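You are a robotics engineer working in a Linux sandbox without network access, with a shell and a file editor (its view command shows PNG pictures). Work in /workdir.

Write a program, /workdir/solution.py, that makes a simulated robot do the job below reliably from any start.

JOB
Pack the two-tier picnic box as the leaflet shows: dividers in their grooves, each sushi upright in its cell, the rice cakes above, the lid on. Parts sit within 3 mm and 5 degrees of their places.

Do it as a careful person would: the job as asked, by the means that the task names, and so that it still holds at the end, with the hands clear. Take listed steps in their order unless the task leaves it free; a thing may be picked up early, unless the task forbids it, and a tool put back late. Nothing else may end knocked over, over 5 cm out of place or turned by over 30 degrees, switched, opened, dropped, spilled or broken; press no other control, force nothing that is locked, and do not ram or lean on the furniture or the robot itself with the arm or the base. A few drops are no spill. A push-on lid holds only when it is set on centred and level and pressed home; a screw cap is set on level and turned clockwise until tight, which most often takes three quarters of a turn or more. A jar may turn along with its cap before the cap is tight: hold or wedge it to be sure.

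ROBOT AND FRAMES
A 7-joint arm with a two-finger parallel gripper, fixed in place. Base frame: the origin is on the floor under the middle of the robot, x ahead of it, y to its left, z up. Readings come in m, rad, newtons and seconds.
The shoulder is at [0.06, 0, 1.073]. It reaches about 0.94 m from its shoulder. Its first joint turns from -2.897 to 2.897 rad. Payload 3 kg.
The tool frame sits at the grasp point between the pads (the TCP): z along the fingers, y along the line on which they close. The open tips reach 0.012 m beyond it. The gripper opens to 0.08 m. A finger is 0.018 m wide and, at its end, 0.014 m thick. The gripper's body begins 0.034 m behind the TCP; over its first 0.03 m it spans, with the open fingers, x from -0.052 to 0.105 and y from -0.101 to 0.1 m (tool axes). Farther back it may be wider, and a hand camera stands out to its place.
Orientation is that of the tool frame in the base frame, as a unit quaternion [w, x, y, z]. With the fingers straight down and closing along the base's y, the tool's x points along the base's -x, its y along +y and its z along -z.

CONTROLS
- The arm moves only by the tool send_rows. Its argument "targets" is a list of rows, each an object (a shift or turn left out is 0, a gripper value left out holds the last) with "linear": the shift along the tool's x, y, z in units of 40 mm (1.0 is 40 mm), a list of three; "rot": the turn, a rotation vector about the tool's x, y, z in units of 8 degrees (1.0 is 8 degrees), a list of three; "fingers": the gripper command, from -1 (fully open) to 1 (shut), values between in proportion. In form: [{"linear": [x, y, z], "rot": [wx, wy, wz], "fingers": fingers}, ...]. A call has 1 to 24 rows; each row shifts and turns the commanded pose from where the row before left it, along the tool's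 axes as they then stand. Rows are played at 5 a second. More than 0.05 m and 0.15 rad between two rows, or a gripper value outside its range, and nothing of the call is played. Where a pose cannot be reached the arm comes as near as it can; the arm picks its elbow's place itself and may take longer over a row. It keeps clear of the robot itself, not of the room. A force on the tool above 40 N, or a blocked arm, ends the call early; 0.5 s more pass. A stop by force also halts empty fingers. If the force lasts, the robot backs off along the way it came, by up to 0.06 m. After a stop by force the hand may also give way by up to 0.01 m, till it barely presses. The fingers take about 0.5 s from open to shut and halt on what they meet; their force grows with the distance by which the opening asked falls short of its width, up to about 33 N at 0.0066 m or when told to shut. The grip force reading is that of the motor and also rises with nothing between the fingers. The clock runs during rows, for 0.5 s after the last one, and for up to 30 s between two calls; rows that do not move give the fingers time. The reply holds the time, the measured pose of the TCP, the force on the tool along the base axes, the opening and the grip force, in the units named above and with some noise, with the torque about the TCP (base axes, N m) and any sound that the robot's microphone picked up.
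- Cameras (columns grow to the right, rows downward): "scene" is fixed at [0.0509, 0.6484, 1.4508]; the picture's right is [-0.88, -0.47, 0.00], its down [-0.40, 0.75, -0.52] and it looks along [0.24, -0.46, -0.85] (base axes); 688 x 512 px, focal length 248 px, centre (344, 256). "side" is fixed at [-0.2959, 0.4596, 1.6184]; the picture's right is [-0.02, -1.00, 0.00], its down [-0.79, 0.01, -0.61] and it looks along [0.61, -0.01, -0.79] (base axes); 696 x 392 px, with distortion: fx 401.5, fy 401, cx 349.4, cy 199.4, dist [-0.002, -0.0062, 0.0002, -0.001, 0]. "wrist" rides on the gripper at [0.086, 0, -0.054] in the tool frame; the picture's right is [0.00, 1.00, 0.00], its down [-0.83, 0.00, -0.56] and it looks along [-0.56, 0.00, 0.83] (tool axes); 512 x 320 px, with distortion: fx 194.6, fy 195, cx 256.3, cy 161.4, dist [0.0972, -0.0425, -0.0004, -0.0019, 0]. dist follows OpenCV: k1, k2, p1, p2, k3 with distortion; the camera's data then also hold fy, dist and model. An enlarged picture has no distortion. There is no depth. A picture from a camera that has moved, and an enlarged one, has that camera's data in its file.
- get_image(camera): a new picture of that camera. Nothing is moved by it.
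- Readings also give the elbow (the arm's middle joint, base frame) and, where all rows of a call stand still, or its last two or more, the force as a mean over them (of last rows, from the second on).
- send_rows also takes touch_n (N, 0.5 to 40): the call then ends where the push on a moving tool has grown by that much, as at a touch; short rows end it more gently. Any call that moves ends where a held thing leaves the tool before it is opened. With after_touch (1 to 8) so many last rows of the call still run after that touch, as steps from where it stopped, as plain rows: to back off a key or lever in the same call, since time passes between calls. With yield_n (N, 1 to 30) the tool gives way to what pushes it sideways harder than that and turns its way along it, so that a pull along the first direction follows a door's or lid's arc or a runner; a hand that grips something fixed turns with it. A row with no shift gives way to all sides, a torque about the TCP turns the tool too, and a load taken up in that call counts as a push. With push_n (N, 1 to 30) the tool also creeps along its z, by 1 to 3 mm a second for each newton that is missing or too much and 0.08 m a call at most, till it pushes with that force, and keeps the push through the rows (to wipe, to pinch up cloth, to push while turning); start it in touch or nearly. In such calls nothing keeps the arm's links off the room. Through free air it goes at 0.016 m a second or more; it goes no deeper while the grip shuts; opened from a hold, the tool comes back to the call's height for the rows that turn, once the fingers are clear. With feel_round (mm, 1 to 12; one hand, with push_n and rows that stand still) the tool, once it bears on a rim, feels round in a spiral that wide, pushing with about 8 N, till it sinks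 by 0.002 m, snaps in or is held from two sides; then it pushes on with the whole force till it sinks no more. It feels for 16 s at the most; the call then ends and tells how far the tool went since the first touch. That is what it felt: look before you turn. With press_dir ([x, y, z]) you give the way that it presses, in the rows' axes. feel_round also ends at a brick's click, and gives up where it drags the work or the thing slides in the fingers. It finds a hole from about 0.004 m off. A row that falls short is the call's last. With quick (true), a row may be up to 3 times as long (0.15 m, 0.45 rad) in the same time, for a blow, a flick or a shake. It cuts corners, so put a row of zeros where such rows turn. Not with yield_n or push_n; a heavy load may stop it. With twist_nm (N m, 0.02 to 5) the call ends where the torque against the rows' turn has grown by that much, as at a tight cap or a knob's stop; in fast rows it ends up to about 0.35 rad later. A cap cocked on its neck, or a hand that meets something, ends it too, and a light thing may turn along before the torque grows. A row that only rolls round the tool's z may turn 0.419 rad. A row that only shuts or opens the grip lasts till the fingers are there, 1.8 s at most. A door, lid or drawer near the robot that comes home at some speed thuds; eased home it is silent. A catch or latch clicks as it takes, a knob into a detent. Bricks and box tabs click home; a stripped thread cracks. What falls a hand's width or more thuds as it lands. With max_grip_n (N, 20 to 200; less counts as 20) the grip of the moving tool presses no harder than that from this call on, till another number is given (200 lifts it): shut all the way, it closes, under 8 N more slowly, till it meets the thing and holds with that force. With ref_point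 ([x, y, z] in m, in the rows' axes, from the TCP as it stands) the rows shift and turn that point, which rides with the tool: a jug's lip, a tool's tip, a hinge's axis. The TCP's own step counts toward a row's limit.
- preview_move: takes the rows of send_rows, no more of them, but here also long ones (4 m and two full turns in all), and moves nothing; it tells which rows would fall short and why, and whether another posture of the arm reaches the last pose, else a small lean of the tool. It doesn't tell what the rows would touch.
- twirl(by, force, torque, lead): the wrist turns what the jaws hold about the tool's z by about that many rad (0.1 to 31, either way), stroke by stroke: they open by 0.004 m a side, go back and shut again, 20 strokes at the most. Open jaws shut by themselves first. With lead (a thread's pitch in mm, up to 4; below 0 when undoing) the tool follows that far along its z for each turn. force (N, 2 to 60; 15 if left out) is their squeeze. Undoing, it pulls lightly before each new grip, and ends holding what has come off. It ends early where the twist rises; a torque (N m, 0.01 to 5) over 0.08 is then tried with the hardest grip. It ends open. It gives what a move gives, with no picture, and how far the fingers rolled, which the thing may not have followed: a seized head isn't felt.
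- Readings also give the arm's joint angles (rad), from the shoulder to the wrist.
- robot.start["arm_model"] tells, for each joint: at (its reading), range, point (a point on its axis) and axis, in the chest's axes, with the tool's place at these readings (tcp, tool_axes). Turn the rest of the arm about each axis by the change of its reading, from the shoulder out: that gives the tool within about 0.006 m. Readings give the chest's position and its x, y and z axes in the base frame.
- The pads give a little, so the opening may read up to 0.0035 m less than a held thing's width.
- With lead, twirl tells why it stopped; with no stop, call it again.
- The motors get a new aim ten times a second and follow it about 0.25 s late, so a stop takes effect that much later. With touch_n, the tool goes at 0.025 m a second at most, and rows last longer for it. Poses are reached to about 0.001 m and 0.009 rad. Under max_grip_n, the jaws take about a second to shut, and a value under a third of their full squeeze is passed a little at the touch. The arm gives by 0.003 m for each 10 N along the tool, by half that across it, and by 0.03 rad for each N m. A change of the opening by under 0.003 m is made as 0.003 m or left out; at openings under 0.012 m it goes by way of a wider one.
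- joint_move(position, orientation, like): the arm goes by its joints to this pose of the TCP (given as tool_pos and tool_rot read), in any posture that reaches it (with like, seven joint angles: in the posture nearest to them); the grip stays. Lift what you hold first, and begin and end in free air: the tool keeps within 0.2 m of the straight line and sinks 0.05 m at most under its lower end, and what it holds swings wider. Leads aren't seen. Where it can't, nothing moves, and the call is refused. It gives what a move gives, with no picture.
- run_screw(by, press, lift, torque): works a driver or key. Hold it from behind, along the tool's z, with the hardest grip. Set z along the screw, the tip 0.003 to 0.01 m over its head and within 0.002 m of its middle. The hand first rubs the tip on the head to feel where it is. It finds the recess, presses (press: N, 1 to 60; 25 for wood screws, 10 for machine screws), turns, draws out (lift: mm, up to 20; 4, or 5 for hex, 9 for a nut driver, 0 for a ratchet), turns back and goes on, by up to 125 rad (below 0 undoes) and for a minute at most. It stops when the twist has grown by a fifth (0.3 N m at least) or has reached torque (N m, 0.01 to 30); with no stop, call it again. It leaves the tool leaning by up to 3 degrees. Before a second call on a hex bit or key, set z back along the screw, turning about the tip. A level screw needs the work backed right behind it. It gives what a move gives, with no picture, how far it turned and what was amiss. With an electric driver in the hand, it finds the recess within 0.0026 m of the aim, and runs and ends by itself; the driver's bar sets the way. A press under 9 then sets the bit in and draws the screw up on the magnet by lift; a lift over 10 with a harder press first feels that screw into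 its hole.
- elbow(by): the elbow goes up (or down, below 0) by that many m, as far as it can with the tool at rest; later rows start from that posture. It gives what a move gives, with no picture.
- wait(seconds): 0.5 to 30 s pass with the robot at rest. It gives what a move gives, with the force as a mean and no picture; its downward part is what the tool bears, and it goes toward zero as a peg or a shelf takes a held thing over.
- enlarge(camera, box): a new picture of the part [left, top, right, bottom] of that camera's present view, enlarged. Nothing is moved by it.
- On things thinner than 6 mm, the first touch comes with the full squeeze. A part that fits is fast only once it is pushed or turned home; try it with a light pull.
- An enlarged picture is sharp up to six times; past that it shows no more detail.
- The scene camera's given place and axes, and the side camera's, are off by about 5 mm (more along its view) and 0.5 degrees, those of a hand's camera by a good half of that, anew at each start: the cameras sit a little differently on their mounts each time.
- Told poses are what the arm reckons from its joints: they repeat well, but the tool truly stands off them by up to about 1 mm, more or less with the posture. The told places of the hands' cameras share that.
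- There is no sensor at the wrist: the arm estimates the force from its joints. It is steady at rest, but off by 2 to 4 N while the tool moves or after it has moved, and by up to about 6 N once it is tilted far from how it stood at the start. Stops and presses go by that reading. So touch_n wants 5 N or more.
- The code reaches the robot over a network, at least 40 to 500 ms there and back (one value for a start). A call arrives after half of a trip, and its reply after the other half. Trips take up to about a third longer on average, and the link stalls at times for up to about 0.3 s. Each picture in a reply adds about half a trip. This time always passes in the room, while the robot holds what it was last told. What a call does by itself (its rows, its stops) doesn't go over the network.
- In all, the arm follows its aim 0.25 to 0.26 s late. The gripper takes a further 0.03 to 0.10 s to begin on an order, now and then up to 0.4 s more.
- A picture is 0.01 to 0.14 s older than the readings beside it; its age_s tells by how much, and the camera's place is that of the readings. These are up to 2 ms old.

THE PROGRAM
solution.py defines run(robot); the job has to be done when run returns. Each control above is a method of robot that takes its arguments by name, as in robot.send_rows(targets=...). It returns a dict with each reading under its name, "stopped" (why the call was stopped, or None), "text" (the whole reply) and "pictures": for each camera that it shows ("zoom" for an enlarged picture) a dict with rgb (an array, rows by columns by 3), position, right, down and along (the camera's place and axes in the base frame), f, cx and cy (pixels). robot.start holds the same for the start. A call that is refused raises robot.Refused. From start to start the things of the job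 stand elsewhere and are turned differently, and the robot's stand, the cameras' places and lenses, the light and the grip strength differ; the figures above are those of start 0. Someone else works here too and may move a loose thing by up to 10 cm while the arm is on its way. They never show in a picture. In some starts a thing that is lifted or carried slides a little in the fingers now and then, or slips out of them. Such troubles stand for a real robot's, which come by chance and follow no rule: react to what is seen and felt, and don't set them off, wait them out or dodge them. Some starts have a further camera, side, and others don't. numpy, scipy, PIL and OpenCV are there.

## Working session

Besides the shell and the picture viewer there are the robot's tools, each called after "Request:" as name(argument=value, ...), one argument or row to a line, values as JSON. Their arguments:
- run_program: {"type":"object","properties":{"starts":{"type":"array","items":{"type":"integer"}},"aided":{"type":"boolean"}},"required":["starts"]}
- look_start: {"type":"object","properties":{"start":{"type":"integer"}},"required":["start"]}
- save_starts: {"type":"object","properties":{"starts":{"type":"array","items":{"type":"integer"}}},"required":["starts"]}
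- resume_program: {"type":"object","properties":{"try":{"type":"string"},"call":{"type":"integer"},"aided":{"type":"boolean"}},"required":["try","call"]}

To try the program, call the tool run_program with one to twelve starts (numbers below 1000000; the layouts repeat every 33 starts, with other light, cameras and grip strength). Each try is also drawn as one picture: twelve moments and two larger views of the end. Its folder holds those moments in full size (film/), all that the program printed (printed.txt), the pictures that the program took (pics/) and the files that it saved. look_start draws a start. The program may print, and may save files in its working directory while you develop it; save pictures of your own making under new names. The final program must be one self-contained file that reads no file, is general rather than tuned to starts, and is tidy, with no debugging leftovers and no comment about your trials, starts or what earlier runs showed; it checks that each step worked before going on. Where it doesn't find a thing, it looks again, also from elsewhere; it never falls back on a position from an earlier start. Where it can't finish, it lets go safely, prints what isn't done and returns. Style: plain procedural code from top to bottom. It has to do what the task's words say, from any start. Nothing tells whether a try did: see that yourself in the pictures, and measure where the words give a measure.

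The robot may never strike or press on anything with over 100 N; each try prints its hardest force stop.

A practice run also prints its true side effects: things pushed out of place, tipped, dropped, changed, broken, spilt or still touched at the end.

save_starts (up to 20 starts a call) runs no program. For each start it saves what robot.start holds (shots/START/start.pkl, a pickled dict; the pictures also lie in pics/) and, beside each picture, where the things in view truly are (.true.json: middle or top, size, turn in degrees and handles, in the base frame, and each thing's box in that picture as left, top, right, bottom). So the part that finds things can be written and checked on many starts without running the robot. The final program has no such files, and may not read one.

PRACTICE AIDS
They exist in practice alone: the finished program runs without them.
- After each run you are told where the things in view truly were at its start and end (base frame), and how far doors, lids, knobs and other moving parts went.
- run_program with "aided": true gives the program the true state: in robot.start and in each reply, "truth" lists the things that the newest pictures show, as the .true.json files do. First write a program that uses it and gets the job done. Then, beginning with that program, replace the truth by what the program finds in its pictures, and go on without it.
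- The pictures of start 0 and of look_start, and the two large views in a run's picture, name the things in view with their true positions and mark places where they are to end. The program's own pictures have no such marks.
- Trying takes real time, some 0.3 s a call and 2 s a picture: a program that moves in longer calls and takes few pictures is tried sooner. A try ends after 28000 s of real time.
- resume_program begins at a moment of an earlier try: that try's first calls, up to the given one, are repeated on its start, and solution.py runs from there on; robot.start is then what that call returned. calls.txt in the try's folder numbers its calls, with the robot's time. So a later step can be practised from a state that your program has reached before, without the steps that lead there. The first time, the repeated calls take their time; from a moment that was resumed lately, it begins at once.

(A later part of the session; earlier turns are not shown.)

```bash
cd /workdir; cat dev/p7.py
```

```text
# ---------------------------------------------------------------- planning grips

@dataclass
class Grip:
    cost: float
    tool: np.ndarray        # the tool's pose in the thing's frame
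    wide: float             # the openings for coming near, for holding and for letting go
    hold: float
    release: float


@dataclass
class Target:
    host: object            # a tier, or None for the table
    place: np.ndarray       # in the host's frame
    level: float = 0.0      # how far above the place the finger tips have to stay


# Each shape of food: the height at which it is held, and the three openings, in mm.
FOOD_GRIPS = {'dome': (14, 48, 33.6, 37), 'roll': (20, 48, 33.6, 37), 'cake': (10, 58, 43.3, 48)}

# A divider is held this far (mm) from one end, which then lies right under the camera.
CAMERA_ASIDE = 86
LEANS = np.array([hand(0, lean * DEG) for lean in range(-54, 39, 2)])


def grip_at(cost, point, contact, rotation, openings):
    """A grip that has a point of the thing at a contact point of the tool (both in mm)."""
    return Grip(cost, pose((point - rotation @ contact) * MM, rotation), *np.array(openings) * MM)


def list_grips(kind):
    grips, leans = [], np.array([0, -6, 6, -12, 12, -18, 18, -24, 24]) * DEG
    if kind in FOOD:
        waist, *openings = FOOD_GRIPS[FOOD[kind][2]]
        steep = np.array([side * angle for angle in range(32, 170, 8) for side in (1, -1)]) * DEG
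        for lean, aside, depth in product(np.r_[leans, steep], (0, 4, -4), (8, 5)):
            cost = 0.1 * abs(aside) + 0.1 * (8 - depth) + 0.3 * abs(lean)
            grips.append(grip_at(cost, [0, 0, waist], [aside, 0, depth], hand(0, lean), openings))
    elif kind in DIVIDER_LENGTH:
        for lean in leans:
            point = [CAMERA_ASIDE - DIVIDER_LENGTH[kind] / 2 / MM, 0, 24]
            grips.append(grip_at(abs(lean), point, [0, 0, 0], hand(0, lean), (14, 0, 12)))
    elif kind == 'lid':
        for lean in leans:
            grips.append(grip_at(abs(lean), [0, 0, 19], [0, 0, 5], hand(0, lean), (34, 0, 26)))
            grips.append(grip_at(abs(lean) + 1, [0, 0, 19], [0, 0, 5], hand(np.pi / 2, lean), (76, 0, 72)))
    else:
        for (x, y, cost), way, lean, roll in product(((0, -80.5, 0), (-92.5, 0, 0.3)), (1, -1), leans, (0, 4, 8)):
            along = np.array([-y, x, 0]) / np.hypot(x, y)
            rotation = turn(along * roll * DEG) @ hand(bearing(way * along), lean)
            grips.append(grip_at(cost + 2 * abs(lean) + 0.2 * roll, [x, y, 44], [0, 0, 2], rotation, (22, 0, 16)))
    roomy = [grip for grip in grips
             if box_distance(hand_boxes(grip.wide)[4:], apply(inverse(grip.tool), SURFACES[kind])) > 4 * MM]
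    return sorted(roomy, key=lambda grip: grip.cost)


GRIPS = {kind: list_grips(kind) for kind in SURFACES}


def odd_food_grips(thing):
    """Shallow and slanting grips, for a piece of food that lies where there is little room."""
    back = inverse(thing.place)
    body, middle = apply(thing.place, BODIES[FOOD[thing.kind][2]]) - centre(thing), centre(thing)
    for heading, lean, roll in product(range(0, 360, 10), (0, 15, -15, 30, 45), (0, 10, -10)):
        rotation = hand(heading * DEG, lean * DEG) @ turn([roll * DEG, 0, 0])
        local = body @ rotation
        for aside, depth in product({0, 6 * np.sign(lean)}, (8, 11, 14, 17, 20)):
            points = local + np.array([aside, 0, depth]) * MM
            points = points[(np.abs(points[:, 0]) < 8.5 * MM) & (points[:, 2] < 10.5 * MM)]
            if len(points) < 4 or np.ptp(points[:, 1]) < np.ptp(local[:, 1]) - 2.2 * MM:
                continue
            left, right = (points[side * points[:, 1] > (side * points[:, 1]).max() - 0.8 * MM] for side in (1, -1))
            width, skew = np.ptp(points[:, 1]), angle_between(left.mean(0) - right.mean(0), np.array([0, 1, 0]))
            if skew < 17 * DEG:
                offset = np.array([aside * MM, (left[:, 1].max() + right[:, 1].min()) / -2, depth * MM])
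                cost = 2 + 0.3 * (np.ptp(local[:, 1]) - width) / MM + 0.12 * depth + 6 * skew
                yield Grip(cost, back @ pose(middle - rotation @ offset, rotation),
                           width + 6 * MM, width + 1.2 * MM, width + 4 * MM)


def odd_divider_grips():
    """Grips on a fallen divider: by its faces from above or below, which rights it, or by its edges."""
    for along, lean in product((0, 15, -15, 30, -30, 45, -45, 60, -60), np.array([0, 10, -10, 20, -20]) * DEG):
        cost = abs(along) / 30 + 2 * abs(lean)
        for roll, depth in product((0, 12, -12, 24, -24), (12, 8)):
            for height, over, extra in ((23.6 - depth, 0, 0), (depth, 180, 6)):
                rotation = turn([(over + roll) * DEG, 0, 0]) @ hand(0, lean)
                yield grip_at(cost + extra + abs(roll) / 20 + 4 / depth, [along, 0, height], [0, 0, 12], rotation, (20, 0, 12))
        for side in (1, -1) if abs(lean) < 15 * DEG else ():
            rotation = turn([side * np.pi / 2, 0, 0]) @ hand(0, lean)
            yield grip_at(cost + 3, [along, 0, 11.8], [9 * np.sign(lean), 0, 14.5], rotation, (32, 0, 27))


def likenesses(kind):
    """The turns about the upright that leave a thing as it is."""
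    return np.array([pose([0, 0, 0], spin(angle * DEG)) for angle in range(0, 360, 4 if kind in FOOD else 180)])


def target_place(target):
    return target.place if target.host is None else target.host.place @ target.place


def set_poses(kind, target, grip):
    """Tool poses that set a thing on its target, and their costs; food may be let go a little above it."""
    place = target_place(target)
    tools = pose(place[:3, 3], np.eye(3)) @ likenesses(kind) @ pose([0, 0, 0], place[:3, :3]) @ grip
    if kind not in FOOD:
        return tools, np.zeros(len(tools))
    least = max(0.5 * MM, place[2, 3] + target.level - lowest(tools[0], hand_boxes(0.04)[:1]))
    drops = np.repeat(least + np.array([0, 2, 5, 9]) * MM, len(tools))
    tools = np.tile(tools, (4, 1, 1))
    tools[:, 2, 3] += drops
    return tools, 0.25 * drops / MM


def hindrances(thing, target):
    """The points that the hand has to keep clear of at a target."""
    passed = things('long', 'short') if target.level else []
    return around(obstacles(thing, *passed), target_place(target)[:3, 3])


def surroundings(thing):
    """The points that the hand has to keep clear of at a thing, with the boards beneath or beside it."""
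    points = around(obstacles(thing), centre(thing))
    if thing.kind not in FOOD and not thing.astray:
        return points
    boards = sheet_points([56 * MM] * 2, now.table + 9.5 * MM, 4 * MM) + centre(thing) * [1, 1, 0]
    if thing.kind not in FOOD or bottom(thing.kind, thing.place) < now.table + 4 * MM:
        boards = boards[colour_at('board', boards) > 0.5]
    return np.vstack([points, boards])


def plan(thing, target):
    """The best way to take a thing so that it can be set on its target, as (cost, its pose, grip)."""
    here, there = surroundings(thing), hindrances(thing, target)
    places, best = thing.place @ likenesses(thing.kind), (np.inf, None, None)
    for grip in GRIPS[thing.kind]:
        tools, costs = set_poses(thing.kind, target, grip.tool)
        easiest = grip.cost + np.min(strain(tools) + costs)
        if easiest >= best[0]:
            continue
        cost, index = best_tool(places @ grip.tool, 0, grip.wide, here, 5 * MM, MM, best[0] - easiest)
        if index is not None:
            total = best_tool(tools, costs + cost + grip.cost, grip.release, there, 3.5 * MM, 0.8 * MM, best[0])[0]
            best = min(best, (total, places[index], grip), key=lambda option: option[0])
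    return best


# ---------------------------------------------------------------- taking and setting down

def backed(tool, distance):
    return nudged(tool, [0, 0, -distance, 0, 0, 0])


def rise(height):
    follow([within_reach(tool) for tool in line(now.tool, raised(now.tool, height), 0.015)])


def drop_held():
    """Note that the held thing has left the fingers."""
    thing, now.held = now.held, None
    relocate(thing, pose([*(now.tool @ inverse(now.grip))[:2, 3], now.table], thing.place[:3, :3]))
    thing.astray = True
    raise Trouble(f'the {thing.kind} piece is not in the fingers')


def check_grip():
    """See whether the held thing is still there, and how it sits in the fingers."""
    thing, edges, spread = now.held, model(now.held.kind), FREE / 4
    if now.opening < MM:
        drop_held()
    picture = take(apply(carried(), hull(thing.kind, 10 * MM)))
    if thing.kind in FOOD:
        spread = [3 * MM, 0.3 * MM, 3 * MM, 0, 8 * DEG, 0]
        if abs(now.grip[2, 1]) < 0.05:
            edges = squashed_model(thing.kind, now.opening + 0.5 * MM)
    elif thing.kind in DIVIDER_LENGTH:
        spread = [0, 0.3 * MM, 0, 0, 0, 0.5 * DEG]
    place, share = fit([picture], edges, carried(), spread, np.r_[10 * MM, FINE])
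    if thing.kind in FOOD:
        if share < 0.35 and overlap([picture], thing.kind, carried(), True) < 0.5:
            drop_held()
        change = inverse(carried()) @ place
        if share < 0.6 or length(apply(change, FOOD_MIDDLE) - FOOD_MIDDLE) < 4.5 * MM and tilt(change) < 14 * DEG:
            return
    if share > 0.35:
        now.grip = inverse(place) @ now.tool


def match_end(tier):
    """Measure the held divider's near end against the tier's wall beneath it."""
    side = np.sign(apply(now.grip, now.mount[:3, 3])[0])
    end, half = np.array([side * DIVIDER_LENGTH[now.held.kind] / 2, 0, DIVIDER_HEIGHT - 2 * MM]), side * np.array([0, MM, 0])
    picture = take(apply(carried(), end + slab([18 * MM] * 2, -35 * MM, 0)))
    place = fit([picture], lambda eye: [edge(end - half, end + half, 'yellowness', 0.1 * MM)], carried(),
                [5 * MM, 0, 0, 0, 0, 0], FINE)[0]
    now.grip = inverse(place) @ now.tool
    cover(picture, apply(place, hull(now.held.kind, MM)), picture.open_view, 0)
    relocate(tier, fit([picture], tier_edges, tier.place, [2 * MM, 2 * MM, 0, 0, 0, 0], FINE[1:])[0])


def square_up():
    """Stand the held divider on its rack again, which levels it in the fingers."""
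    tool = now.held.home @ now.grip
    travel(raised(tool, 0.05))
    follow(line(now.tool, raised(tool, -2 * MM), 0.004), touch_n=10)
    rise(0.05)


def squeezing():
    """Whether the grip force shows something between the fingers; it is read till its noise has evened out."""
    total = 0.0
    for _ in range(12):
        keep(now.robot.wait(seconds=0.5))
        total += now.squeeze - 0.33
        if abs(total) > 0.9:
            break
    return total > 0


def close_softly(grip):
    """Shut the fingers just enough to bear a piece of food: close to it first, then by their smallest step."""
    for tighter in np.arange(5) * MM:
        set_opening(grip.hold + 0.85 * MM - tighter)
        set_opening(now.opening - 2.1 * MM)
        if squeezing():
            return
        set_opening(grip.wide)
    follow(line(now.tool, backed(now.tool, 0.04), 0.015))
    raise Trouble('the fingers find nothing to hold')


def light_touch(tool):
    """The least push that the arm can tell from its own error, which grows as the hand leans."""
    return 8 + 10 * angle_between(tool[:3, 2], -UP)


def reach_in(thing, tool):
    """Bring the open fingers down round a thing."""
    if not (follow(line(now.tool, backed(tool, 0.025), 0.02))
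            or follow(line(now.tool, tool, 0.005), touch_n=light_touch(tool))):
        settle(tool)
    if miss(tool)[0] > 2 * MM:
        follow(line(now.tool, backed(tool, 0.04), 0.015))
        raise Trouble(f'the fingers meet something beside the {thing.kind} piece')


def hold(thing, grip):
    """Shut the fingers on a thing and lift it."""
    if thing.kind in FOOD:
        close_softly(grip)
    else:
        set_opening(grip.hold)
    thing.host, now.held, now.grip, now.release = None, thing, inverse(thing.place) @ now.tool, grip.release
    if thing.kind in FOOD and abs(now.grip[2, 1]) < 0.05:
        now.grip[:3, 3] -= now.grip[:3, 1] * (now.grip[:3, 1] @ now.grip[:3, 3])
    if thing.kind in DIVIDER_LENGTH and thing.astray:
        axis = np.round(now.grip[:3, 1])
        now.grip[:3, :3] = turn(shortest_turn(now.grip[:3, 1], axis)) @ now.grip[:3, :3]
        contact = apply(grip.tool, [0, 0, 12 * MM])
        now.grip[:3, 3] = contact - now.grip[:3, 2] * 12 * MM
    rise(0.035)
    check_grip()


def pick(thing, place, grip, pictures):
    """Take a thing, after a last look from just above it."""
    travel(backed(place @ grip.tool, 0.04), grip.wide)
    if not thing.astray:
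        last, edges = look(thing), model(thing.kind)
        if fit([last], edges, place, np.zeros(6), FINE[1:2])[1] < 0.3:
            raise Trouble(f'the {thing.kind} piece is not where it was')
        place = fit([*pictures, last], edges, place, [5 * MM] * 3 + [0] * 3 if thing.kind in FOOD else FLAT / 4, FINE[1:])[0]
        thing.home = place
    relocate(thing, place)
    reach_in(thing, place @ grip.tool)
    hold(thing, grip)


def set_pose(target):
    """The best tool pose for setting the held thing on its target."""
    tools, costs = set_poses(now.held.kind, target, now.grip)
    index = best_tool(tools, costs, now.release, hindrances(now.held, target), 3.5 * MM, 0.3 * MM, spare=0)[1]
    if index is None:
        raise Trouble(f'the {now.held.kind} piece cannot be set down as it is held')
    return tools[index]


def let_go():
    relocate(now.held, carried())
    now.held = None
    if set_opening(now.release):
        set_opening(now.release)
    follow([within_reach(tool) for tool in line(now.tool, backed(now.tool, 0.012), 0.006)])
    rise(0.05)


def hover(target):
    """Bring the held thing just over its target, and make sure of both."""
    def over():
        tool = set_pose(target)
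        foot = bottom(now.held.kind, tool @ inverse(now.grip))
        rim = now.table + 0.035 if target.host is None else target.host.place[2, 3] + TIER_HEIGHT
        return raised(tool, rim + (14 * MM if now.held.kind in FOOD else 20 * MM) - foot)

    # The lid hides what is beneath it, so its tier has been measured beforehand.
    blind = target.host is None or now.held.kind == 'lid'
    if blind or now.held.kind in FOOD:
        travel(over())
    if not blind and not (now.held.kind in FOOD and unmoved(target.host)):
        track(target.host, over())
        travel(over())
    check_grip()
    if now.held.kind in DIVIDER_LENGTH and target.host is not None:
        match_end(target.host)


def set_down(target):
    """Carry the held thing to its target and let it go there."""
    thing, kind = now.held, now.held.kind
    for attempt, aside in enumerate(np.array([0, 0] if kind in BOX else [0, 0, 1, -1, 2, -2]) * MM):
        hover(target)
        tool = nudged(set_pose(target), [0, aside * (kind not in FOOD), 0, 0, 0, 0])
        above = within_reach(raised(tool, now.tool[2, 3] - tool[2, 3] - 5 * MM))
        if kind in FOOD:
            if not follow(line(now.tool, above, 0.01) + line(above, tool, 0.005), touch_n=light_touch(tool)):
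< truncated lines 330-492 >
...12, -12))]
    tools = np.array([half @ pose([along, -21 * MM, 1.3 * MM - lowest(pose([0, 0, 0], rotation), hand_boxes(0)[:1])], rotation)
                      for rotation in rotations])
    points = around(obstacles(lid, thing), centre(lid))
    index = best_tool(tools, 0, 0.06, np.vstack([points, points - 28 * MM * half[:3, 1]]), 0.02, 2 * MM)[1]
    if index is None:
        raise Trouble('the handle of the lid is out of reach')

    def at(aside, height):
        return pose(tools[index][:3, 3] + (aside * half[:3, 1] + height * UP) * MM, tools[index][:3, :3])

    travel(at(26, 35), 0.06)
    follow(line(now.tool, at(26, -4), 0.003), touch_n=6)
    level = (now.tool - at(26, 0))[2, 3] / MM + 1.3
    for aside, height, step in ((26, 0, 2), (0, 0, 3), (4, 0, 2), (4, 18.5, 6), (28.5, 18.5, 8)):
        follow(line(now.tool, at(aside, level + height), step * MM))
    thing.place = facing(half @ pose([along, 7.5 * MM, 0], np.eye(3)), thing.place[:3, 1])
    hold(thing, Grip(0, inverse(thing.place) @ now.tool, 0.06, 0, 12 * MM))


def right_divider(thing):
    """Take the next step toward standing a fallen divider on its rack."""
    lid = things('lid')[0]
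    local = apply(inverse(lid.place), centre(thing))
    if tilt(thing.place) < 50 * DEG and np.all(np.abs(local - [0, 0, 21 * MM]) < np.array([25, 22, 7]) * MM):
        examine(lid)
        push_upright(thing, lid)
        return put_away()
    roll = np.arctan2(thing.place[2, 1], thing.place[2, 2])
    if abs(abs(roll) - np.pi / 2) < 15 * DEG:
        thing.place = turned_about_middle(thing.kind, thing.place, [np.sign(roll) * np.pi / 2 - roll, 0, 0])
    place, grip = easiest_grip(thing, odd_divider_grips(), thing.place[None])
    if grip is None:
        return nudge(thing, 25 * MM)
    by_edges = abs(grip.tool[2, 1]) > 0.9
    if by_edges:
        examine(lid)
    tool = place @ grip.tool
    travel(backed(tool, 0.04), grip.wide)
    if by_edges:
        follow(line(now.tool, backed(tool, 0.012), 0.01))
        settle(backed(tool, 0.012))
        if follow(line(now.tool, backed(tool, -7 * MM), 0.002), touch_n=6):
            follow([raised(now.tool, 1.2 * MM)])
    else:
        reach_in(thing, tool)
    hold(thing, grip)
    if by_edges:
        tip_over_handle(lid)
    elif grip.tool[2, 2] < 0:
        put_away()
    else:
        lay_flat(lid)


def lay_flat(lid):
    """Set the held divider down aslant on the lid, so that it falls flat."""
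    slant = pose([0, 45 * MM, 2 * MM], turn([-14 * DEG, 0, 0])) @ pose([0, 0, DIVIDER_HEIGHT], turn([np.pi, 0, 0]))
    tools = np.array([half @ slant @ twin @ now.grip for half, twin in product(lid_halves(lid), likenesses(now.held.kind))])
    index = best_tool(tools, 0, 0.04, around(obstacles(), centre(lid)), 0.01, 2 * MM)[1]
    if index is None:
        raise Trouble('the lid is out of reach')
    travel(raised(tools[index], 0.03))
    follow(line(now.tool, tools[index], 0.004), touch_n=8)
    now.release = 0.03
    let_go()


# ---------------------------------------------------------------- the job

DIVIDER_TOP = 25.2 * MM
GROOVE_DOUBT = 4.5 * MM     # a divider that has missed its grooves is farther off than this
PATIENCE = 40

# The leaflet's steps: what goes in which tier, where (mm; x to the right, y to the back) and how turned.
STEPS = [
    ('long', 'lower', 0, 26, 8, 0), ('long', 'lower', 0, -26, 8, 0),
    ('short', 'lower', -30, 0, 8, 90), ('short', 'lower', 30, 0, 8, 90),
    ('tuna', 'lower', -60, -52, 8, 0), ('tuna', 'lower', 60, 52, 8, 0),
    ('salmon', 'lower', -60, 52, 8, 0), ('salmon', 'lower', 60, -52, 8, 0),
    ('plum', 'lower', 0, 0, 8, 0),
    ('cucumber', 'lower', -60, 0, 8, 0), ('cucumber', 'lower', 60, 0, 8, 0),
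    ('egg', 'lower', 0, 52, 8, 0), ('egg', 'lower', 0, -52, 8, 0),
    ('upper', 'lower', 0, 0, 47, 0),
    ('plain', 'upper', 0, 0, 8, 90),
    ('pink', 'upper', -45, 37, 8, 0), ('pink', 'upper', -45, -37, 8, 0),
    ('green', 'upper', 45, 37, 8, 0), ('green', 'upper', 45, -37, 8, 0),
    ('lid', 'upper', 0, 0, 47, 0),
]


def step_target(step):
    kind, tier, x, y, z, angle = step
    level = DIVIDER_TOP if kind in FOOD and tier == 'lower' else 0.0
    return Target(things(tier)[0], pose(np.array([x, y, z]) * MM, spin(angle * DEG)), level)


def open_steps():
    return [step for step in STEPS if step not in now.packed or not now.packed[step].checked]


def choose(kind):
    """The loose thing of this kind that is nearest to the robot."""
    if not loose(kind) and kind in DIVIDER_LENGTH:
        find_dividers()
    look_round(lambda: loose(kind))
    if not loose(kind):
        if kind not in DIVIDER_LENGTH:
            now.things.append(Thing(kind, pose(now.outline.mean(0), np.eye(3)), astray=True))
        raise Trouble(f'no {kind} piece is to be seen')
    return min(loose(kind), key=lambda thing: length(centre(thing) - now.shoulder))


def grooves_in_reach(place, but=()):
    """Whether the dividers that are left could be set into the lower tier if it stood so."""
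    tier, known = things('lower')[0], now.things
    old, now.things = tier.place, [thing for thing in known if thing not in but]
    relocate(tier, place)
    reached = all(plan(loose(step[0])[0], step_target(step))[0] < 3.5 for step in STEPS[:4]
                  if step not in now.packed and loose(step[0]))
    now.things = known
    relocate(tier, old)
    return reached


def nearer_places(tier):
    """Places at which the lower tier's grooves are in reach, the easiest first, as (cost, pose, food in the way)."""
    toward, box, options = unit((now.shoulder - centre(tier)) * [1, 1, 0]), extent('lower')[None], []
    fixed = around(obstacles(*stack(tier), *things(*FOOD)), centre(tier), 0.25, 0.25)
    for shift, way, angle in product(np.arange(0, 100, 7.5) * MM, range(-60, 61, 20), range(-25, 26, 5)):
        place = pose(tier.place[:3, 3] + shift * spin(way * DEG) @ toward, spin(angle * DEG) @ tier.place[:3, :3])
        food = [thing for thing in loose(*FOOD) if box_distance(box, apply(inverse(place), [centre(thing)])) < 28 * MM]
        cost = abs(shift - 0.03) / 0.045 + abs(way) / 200 + abs(angle) / 60 + len(food) + 5 * (shift > 0.046)
        options.append((cost, place, food))
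    for cost, place, food in sorted(options, key=lambda option: option[0]):
        if box_distance(box, apply(inverse(place), fixed)) > 9 * MM and all(
                grooves_in_reach(pose(place[:3, 3] - spare * toward, place[:3, :3]), food) for spare in (6 * MM, 0)):
            ring = apply(place, ring_points(TIER_HALF + 5 * MM, 8 * MM, 4 * MM))
            for thing in food:
                ring = ring[np.linalg.norm(ring - centre(thing), axis=1) > 0.03]
            yield cost + 60 * max(0, colour_at('wood', ring).mean() - 0.02), place, food


def bring_near():
    """Shift the lower tier a little if its grooves are out of reach, clearing food out of the way."""
    tier = things('lower')[0]
    if grooves_in_reach(tier.place):
        return
    _, place, food = min(islice(nearer_places(tier), 50), key=lambda option: option[0], default=(0, None, []))
    if place is None:
        raise Stuck('the lower tier cannot be brought within reach')
    for thing in food:
        restage(thing, examine(thing))
        if thing.astray:
            raise Trouble(f'the {thing.kind} piece is in the way')
    pictures = examine(tier)
    target = Target(None, pose([*place[:2, 3], tier.place[2, 3]], place[:3, :3]))
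    _, start, grip = plan(tier, target)
    if grip is None:
        raise Trouble('the lower tier cannot be taken')
    pick(tier, start, grip, pictures)
    set_down(target)
    examine(tier)


def inspect(thing, target):
    """Measure a thing that has been set in its place. Returns whether it shows as it should."""
    host, pictures = target.host, []
    headings = across(thing, (-30, 0, 30)) if thing.kind in DIVIDER_LENGTH else None
    for _ in range(1 if thing.kind in FOOD else 2):
        travel(viewpoint(centre(thing), 0.17 if thing.kind in FOOD else 0.25, 15 * DEG,
                         headings, pictures, [thing]), FULL_OPENING)
        pictures.append(look(host))
    if thing.kind not in (*TIERS, 'lid') and not refit(host, pictures):
        return False
    start, edges, spread = thing.place, model(thing.kind), [3 * MM] * 3 + [2 * DEG] * 3
    if thing.kind in FOOD:
        pictures, start = [look(thing, 14 * MM)], pose(start[:3, 3], np.eye(3))
        edges, spread = packed_model(thing.kind), [10 * MM, 10 * MM, 0, 0, 0, 0]
    thing.place, share = fit(pictures, edges, start, spread, np.r_[10 * MM, FINE])
    if thing.kind in DOME_COLOURS and share > 0.5:
        return tilt(fit(pictures, edges, thing.place, [10 * MM, 10 * MM, 0, 25 * DEG, 25 * DEG, 0], FINE)[0]) < 11 * DEG
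    return share > 0.5


def adjust(thing, target):
    """Check a thing in its place, and slide or press it home if it is a little off."""
    for attempt in range(5 if thing.kind in FOOD else 3):
        if not inspect(thing, target):
            break
        goal, box = target_place(target), corners(*extent(thing.kind))
        shift = (goal - thing.place)[:3, 3] * [1, 1, 0]
        proud = np.max((apply(thing.place, box) - apply(goal, box))[:, 2])
        top = extent(thing.kind)[1] * UP
        if thing.kind in FOOD:
            thing.checked = length(shift) < (1.7 * MM if attempt < 3 else 2.6 * MM)
        else:
            thing.checked = max(length(shift), proud) < ((2.1 + 0.4 * attempt) * MM if thing.kind in BOX else GROOVE_DOUBT)
        if thing.checked:
            thing.place = thing.place if thing.kind in FOOD else goal
            return
        if thing.kind in TIERS:
            axis = np.argmax(np.abs(shift @ thing.place[:3, :2]))
            top[axis] = TIER_RED_HALF[axis] * np.sign((now.shoulder - centre(thing)) @ thing.place[:3, axis])
        gain, depth = (1.2, 3.6 + 0.2 * attempt) if thing.kind in FOOD else (thing.kind in BOX, 3)
        drag(thing, apply(thing.place, top), gain * shift, depth * MM)
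        thing.place = goal
    now.packed = {step: other for step, other in now.packed.items() if other is not thing}
    thing.host, thing.astray = None, True
    raise Trouble(f'the {thing.kind} piece does not sit right')


def landed(thing):
    """Count a fallen thing as packed if it has come to lie in or, for food, near its place."""
    due, box, seen = open_steps()[0], corners(*extent(thing.kind)), thing.place
    for step in STEPS:
        if step[:2] == (thing.kind, due[1]) and step not in now.packed:
            target = step_target(step)
            goal = target_place(target)
            if thing.kind in FOOD:
                near = length(centre(thing) - apply(goal, FOOD_MIDDLE)) < 20 * MM
                if near:
                    thing.place = pose([*centre(thing)[:2], goal[2, 3]], np.eye(3))
                    near = tilt(seen) < (75 if thing.kind in DOME_COLOURS else 15) * DEG and inspect(thing, target)
                    thing.place = thing.place if near else seen
            else:
                near = np.abs(apply(facing(seen, goal[:3, 1]), box) - apply(goal, box)).max() < (
                    2 * MM if thing.kind in BOX else GROOVE_DOUBT)
                if near:
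                    relocate(thing, goal)
            if near:
                thing.host, thing.astray, thing.checked = target.host, False, thing.kind not in FOOD
                now.packed[step] = thing
                return True
    return False


def recover(thing):
    """Find a thing that has gone astray, and take the next step toward having it stand as usual."""
    last, pictures = centre(thing), seek(thing)
    placed, close = landed(thing), min(length((point - centre(things('lower')[0]))[:2]) for point in (last, centre(thing))) < 0.17
    if close and (thing.kind in FOOD or not placed):
        for (kind, tier, *_), other in now.packed.items():
            other.checked &= kind not in FOOD or tier == 'lower' and things('upper')[0].host is not None
    if placed:
        return
    if thing.kind in DIVIDER_LENGTH:
        right_divider(thing)
    elif thing.kind in FOOD and (over_box(centre(thing)) or tilt(thing.place) > 35 * DEG):
        restage(thing, pictures)
    elif thing.kind in FOOD:
        thing.astray = False
    elif thing.host is not None or tilt(thing.place) < 2 * DEG and thing.place[2, 3] < now.table + 12 * MM:
        level = pose(thing.place[:3, 3], spin(bearing(thing.place[:3, 0])))
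        relocate(thing, fit(pictures, model(thing.kind), level, LEVEL, FINE)[0])
        thing.astray = False
    else:
        _, place, grip = plan(thing, Target(None, thing.home))
        if grip is None:
            raise Trouble(f'the {thing.kind} piece cannot be taken')
        pick(thing, place, grip, pictures)
        put_away()


def pack(step):
    """Do one step of the leaflet, or check it anew."""
    target = step_target(step)
    if step not in now.packed:
        if step[0] in ('long', 'short'):
            bring_near()
        if step[0] == 'lid':
            examine(target.host)
        thing = choose(step[0])
        pictures = examine(thing)
        cost, place, grip = plan(thing, target)
        if thing.kind in FOOD and (tilt(thing.place) > 35 * DEG or cost > (np.inf if thing.home is not None else 11) or grip is None):
            return restage(thing, pictures)
        if grip is None:
            raise Trouble(f'the {thing.kind} piece cannot be taken')
        pick(thing, place, grip, pictures)
        set_down(target)
        now.packed[step] = thing
    adjust(now.packed[step], target)


def advance():
    """Do what is due: free the hand, see to what has gone astray, or go on with the leaflet."""
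    strays = [thing for thing in now.things if thing.astray]
    if now.outline is None:
        survey()
    elif now.held is not None:
        put_away()
    elif strays:
        recover(max(strays, key=lambda thing: centre(thing)[2]))
    else:
        pack(open_steps()[0])


def give_up():
    """Lower what is still held till it touches down, and let go."""
    if now.held is not None:
        follow(line(now.tool, raised(now.tool, now.table - now.tool[2, 3]), 0.005), touch_n=8)
        let_go()


def work():
    """Advance, whatever goes wrong on the way, for as long as headway is made."""
    tries = most = 0
    while open_steps():
        try:
            advance()
        except (Trouble, now.robot.Refused) as trouble:
            print(f'Trying again: {trouble}.')
            tries += 1
        done = len(STEPS) - len(open_steps())
        tries, most = (0, done) if done > most else (tries + 1, most)
        if tries > PATIENCE:
            raise Stuck('no headway is made')


def run(robot):
    now.packed, now.outline, now.held = {}, None, None
    try:
        begin(robot)
        work()
    except Stuck as reason:
        print(f'Stopped: {reason}. Not done: {", ".join(step[0] for step in open_steps())}.')
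        give_up()
    rise(0.08)
```

```bash
cd /workdir; sed -n 328,495p dev/p7.py
```

```text
        if kind in FOOD:
            if not follow(line(now.tool, above, 0.01) + line(above, tool, 0.005), touch_n=light_touch(tool)):
                settle(tool, 0.3 * MM)
            seated = miss(tool)[0] < 2 * MM
        else:
            settle(above)
            stopped = (follow(line(now.tool, raised(tool, 6 * MM), 0.003), touch_n=10)
                       or follow(line(now.tool, raised(tool, -8 * MM), 0.0015), touch_n=10))
            slack = 2.5 * MM if kind in BOX else 5 * MM if target.host is None else 8 * MM
            if kind in TIERS and (attempt or target.host is None):
                slack = 13 * MM  # the camera cannot tell how far a tier has slid down in the fingers
            seated = stopped and now.tool[2, 3] - tool[2, 3] < slack
        if seated:
            let_go()
            offset = inverse(target_place(target)) @ thing.place
            relocate(thing, target_place(target) if kind not in FOOD else raised(thing.place, -offset[2, 3]))
            thing.host, thing.astray = target.host, False
            return
        rise(above[2, 3] + 5 * MM - now.tool[2, 3])
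        check_grip()
        if kind in DIVIDER_LENGTH and target.host is not None:
            square_up()
    raise Trouble(f'the {kind} piece does not go into its place')


def stances(grip):
    """The ways that a held piece of food can be turned by leaning the hand, the most upright first."""
    return sorted(LEANS @ grip[:3, :3].T, key=lambda rotation: -rotation[2, 2])


def put_away():
    """Set what is held back on the table; food goes on a free spot, as nearly upright as can be."""
    thing = now.held
    if thing.kind not in FOOD:
        set_down(Target(None, thing.home))
        return find_dividers() if thing.kind in DIVIDER_LENGTH else None
    spot = free_spot(carried()[:3, 3])
    for rotation in stances(now.grip):
        target = Target(None, pose(spot - (SURFACES[thing.kind] @ rotation[2]).min() * UP, rotation))
        tools, costs = set_poses(thing.kind, target, now.grip)
        if best_tool(tools, costs, now.release, hindrances(thing, target), 3.5 * MM, 2 * MM)[1] is not None:
            return set_down(target)
    raise Trouble(f'the {thing.kind} piece cannot be set down as it is held')


def easiest_grip(thing, grips, places):
    """The easiest of these grips on a thing in one of these poses, as (its pose, grip)."""
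    points, best = surroundings(thing), (np.inf, None, None)
    for grip in sorted(grips, key=lambda grip: grip.cost):
        if grip.cost < best[0]:
            extra = grip.cost + (tilt(stances(grip.tool)[0]) / (6 * DEG) if len(places) > 1 else 0)
            cost, index = best_tool(places @ grip.tool, extra, grip.wide, points, 4 * MM, 0.8 * MM, best[0])
            if index is not None:
                best = cost, places[index], grip
    return best[1:]


def drag(thing, top, shift, depth):
    """Press the shut fingers lightly on a point on top of a thing, and slide it over what it lies on."""
    tools = np.array([pose(top - depth * UP - hand(heading, lean) @ [9 * MM * np.sign(lean), 0, 12 * MM], hand(heading, lean))
                      for heading, lean in product(np.arange(0, 360, 10) * DEG, np.arange(-30, 31, 6) * DEG)])
    beneath = things(*DIVIDER_LENGTH) if thing.host is not None and thing.kind not in TIERS else []
    points = around(obstacles(thing, *beneath), top)
    index = best_tool(tools, 0, 0, np.vstack([points, points - shift]), 8 * MM, MM)[1]
    if index is None:
        raise Trouble(f'the fingers do not get at the {thing.kind} piece')
    tool = tools[index]
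    travel(within_reach(raised(tool, 0.025)), 0)
    follow(line(now.tool, raised(tool, depth + 6 * MM), 0.01))
    settle(raised(tool, depth + 6 * MM))
    if thing.kind in DIVIDER_LENGTH and thing.astray:
        follow(line(now.tool, raised(tool, -8 * MM), 0.003), touch_n=5)
        tool = raised(now.tool, -1.2 * MM)
    moved = pose(tool[:3, 3] + shift, tool[:3, :3])
    follow(line(now.tool, tool, 0.002) + [tool] + line(tool, moved, max(MM, length(shift) / 8)) + [moved],
           touch_n=12 if thing.kind in FOOD else 25)
    rise(0.025)


def nudge(thing, distance):
    """Slide a thing that cannot be taken to where there is more room round it."""
    body = apply(thing.place, SURFACES[thing.kind])
    middle = centre(thing)
    points = around(obstacles(thing), middle, 0.13, 0.13)
    points = points[points[:, 2] > body[:, 2].min() + 5 * MM][::2, :2]

    def crowding(shift):
        gaps = np.linalg.norm(points[:, None] - (body[::7] + shift)[:, :2], axis=2).min(1, initial=1)
        return np.sum(np.exp(-gaps / (10 * MM))) + 20 * length(middle + shift - now.shoulder)

    shift = min(distance * circle(1.0, 0.0, count=12)[0], key=crowding)
    thing.astray = True
    if thing.kind in FOOD:
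        drag(thing, np.r_[middle[:2], body[:, 2].max()], shift, 3.6 * MM)
    else:
        drag(thing, middle + 3 * MM * UP + 0.3 * shift, shift, 0)


STROKE = [(-7, -6), (-7, 4), (0, 4), (5, 4.5), (9, 5), (13, 6), (17, 7.5), (21, 9)]


def roll_over(thing):
    """Stroke the top of a toppled piece with the shut fingers, so that it rolls toward upright."""
    way = -unit(thing.place[:3, 2] * [1, 1, 0])
    top = np.r_[centre(thing)[:2], apply(thing.place, SURFACES[thing.kind])[:, 2].max()]
    points, best = around(obstacles(thing), top), (np.inf, None)
    for heading, lean in product(np.arange(0, 360, 30) * DEG, np.arange(-24, 25, 6) * DEG):
        rotation = hand(bearing(way) + heading, lean)
        tip = rotation @ [9 * MM * np.sign(lean), 0, 12 * MM]
        path = [pose(top + (ahead * way - depth * UP) * MM - tip, rotation) for ahead, depth in STROKE]
        free = [tool for tool in path if clearance(tool, 0, points) > MM and strain(tool) < np.inf]
        cost = strain(path[0]) + 8 * abs(lean) + 2 * abs(np.sin(heading)) - len(free)
        if len(free) > 2 and cost < best[0]:
            best = cost, free
    if best[1] is None:
        return nudge(thing, 8 * MM)
    path = best[1]
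    travel(within_reach(raised(path[0], 0.025)), 0)
    follow(line(now.tool, raised(path[0], 6 * MM), 0.01))
    settle(raised(path[0], 6 * MM))
    follow([tool for a, b in zip([now.tool, *path], path) for tool in line(a, b, 0.003)] + path[-1:], touch_n=14)
    rise(0.025)


def restage(thing, pictures):
    """Move a piece of food to where it is easier to take, and stand it up."""
    place, grip = easiest_grip(thing, GRIPS[thing.kind], thing.place @ likenesses(thing.kind))
    if grip is None and thing.kind in DOME_COLOURS and tilt(thing.place) > 20 * DEG:
        return roll_over(thing)
    if grip is None:
        place, grip = easiest_grip(thing, odd_food_grips(thing), thing.place[None])
    if grip is None:
        return nudge(thing, 8 * MM if over_box(centre(thing)) else 20 * MM)
    pick(thing, place, grip, pictures)
    put_away()


# ---------------------------------------------------------------- standing a fallen divider up

def lid_halves(lid):
    """The lid's frame at the top of its plate, for the two sides of its handle."""
    return raised(lid.place, LID_TOP) @ likenesses('lid')


def tip_over_handle(lid):
    """Rest the flat divider on the corner of the lid's handle and let go: it tips, and leans on the handle."""
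    thing = now.held
    rest = pose([0, HANDLE_HALF[1] - 9.5 * MM + DIVIDER_HEIGHT, HANDLE_TOP - LID_TOP + DIVIDER_THICKNESS / 2],
                turn([np.pi / 2, 0, 0]))
    tools = np.array([half @ rest @ twin @ now.grip for half, twin in product(lid_halves(lid), likenesses(thing.kind))])
    index = best_tool(tools, 0, FULL_OPENING, around(obstacles(lid), centre(lid)), 0.02, 2 * MM)[1]
    if index is None:
        raise Trouble('the handle of the lid is out of reach')
    travel(raised(tools[index], 0.03))
    check_grip()
    follow(line(now.tool, raised(tools[index], -9 * MM), 0.002), touch_n=6)
    follow([raised(now.tool, 0.8 * MM)])
    let_go()


def push_upright(thing, lid):
    """Push the foot of a leaning divider up to the lid's handle, and take it by its upper edge."""
    half = max(lid_halves(lid), key=lambda half: apply(inverse(half), centre(thing))[1])
    along = apply(inverse(half), centre(thing))[0]
    rotations = [hand(heading, lean * DEG) for heading, lean in product((0, np.pi), (0, 6, -6, 12, -12))]
    tools = np.array([half @ pose([along, -21 * MM, 1.3 * MM - lowest(pose([0, 0, 0], rotation), hand_boxes(0)[:1])], rotation)
                      for rotation in rotations])
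    points = around(obstacles(lid, thing), centre(lid))
```

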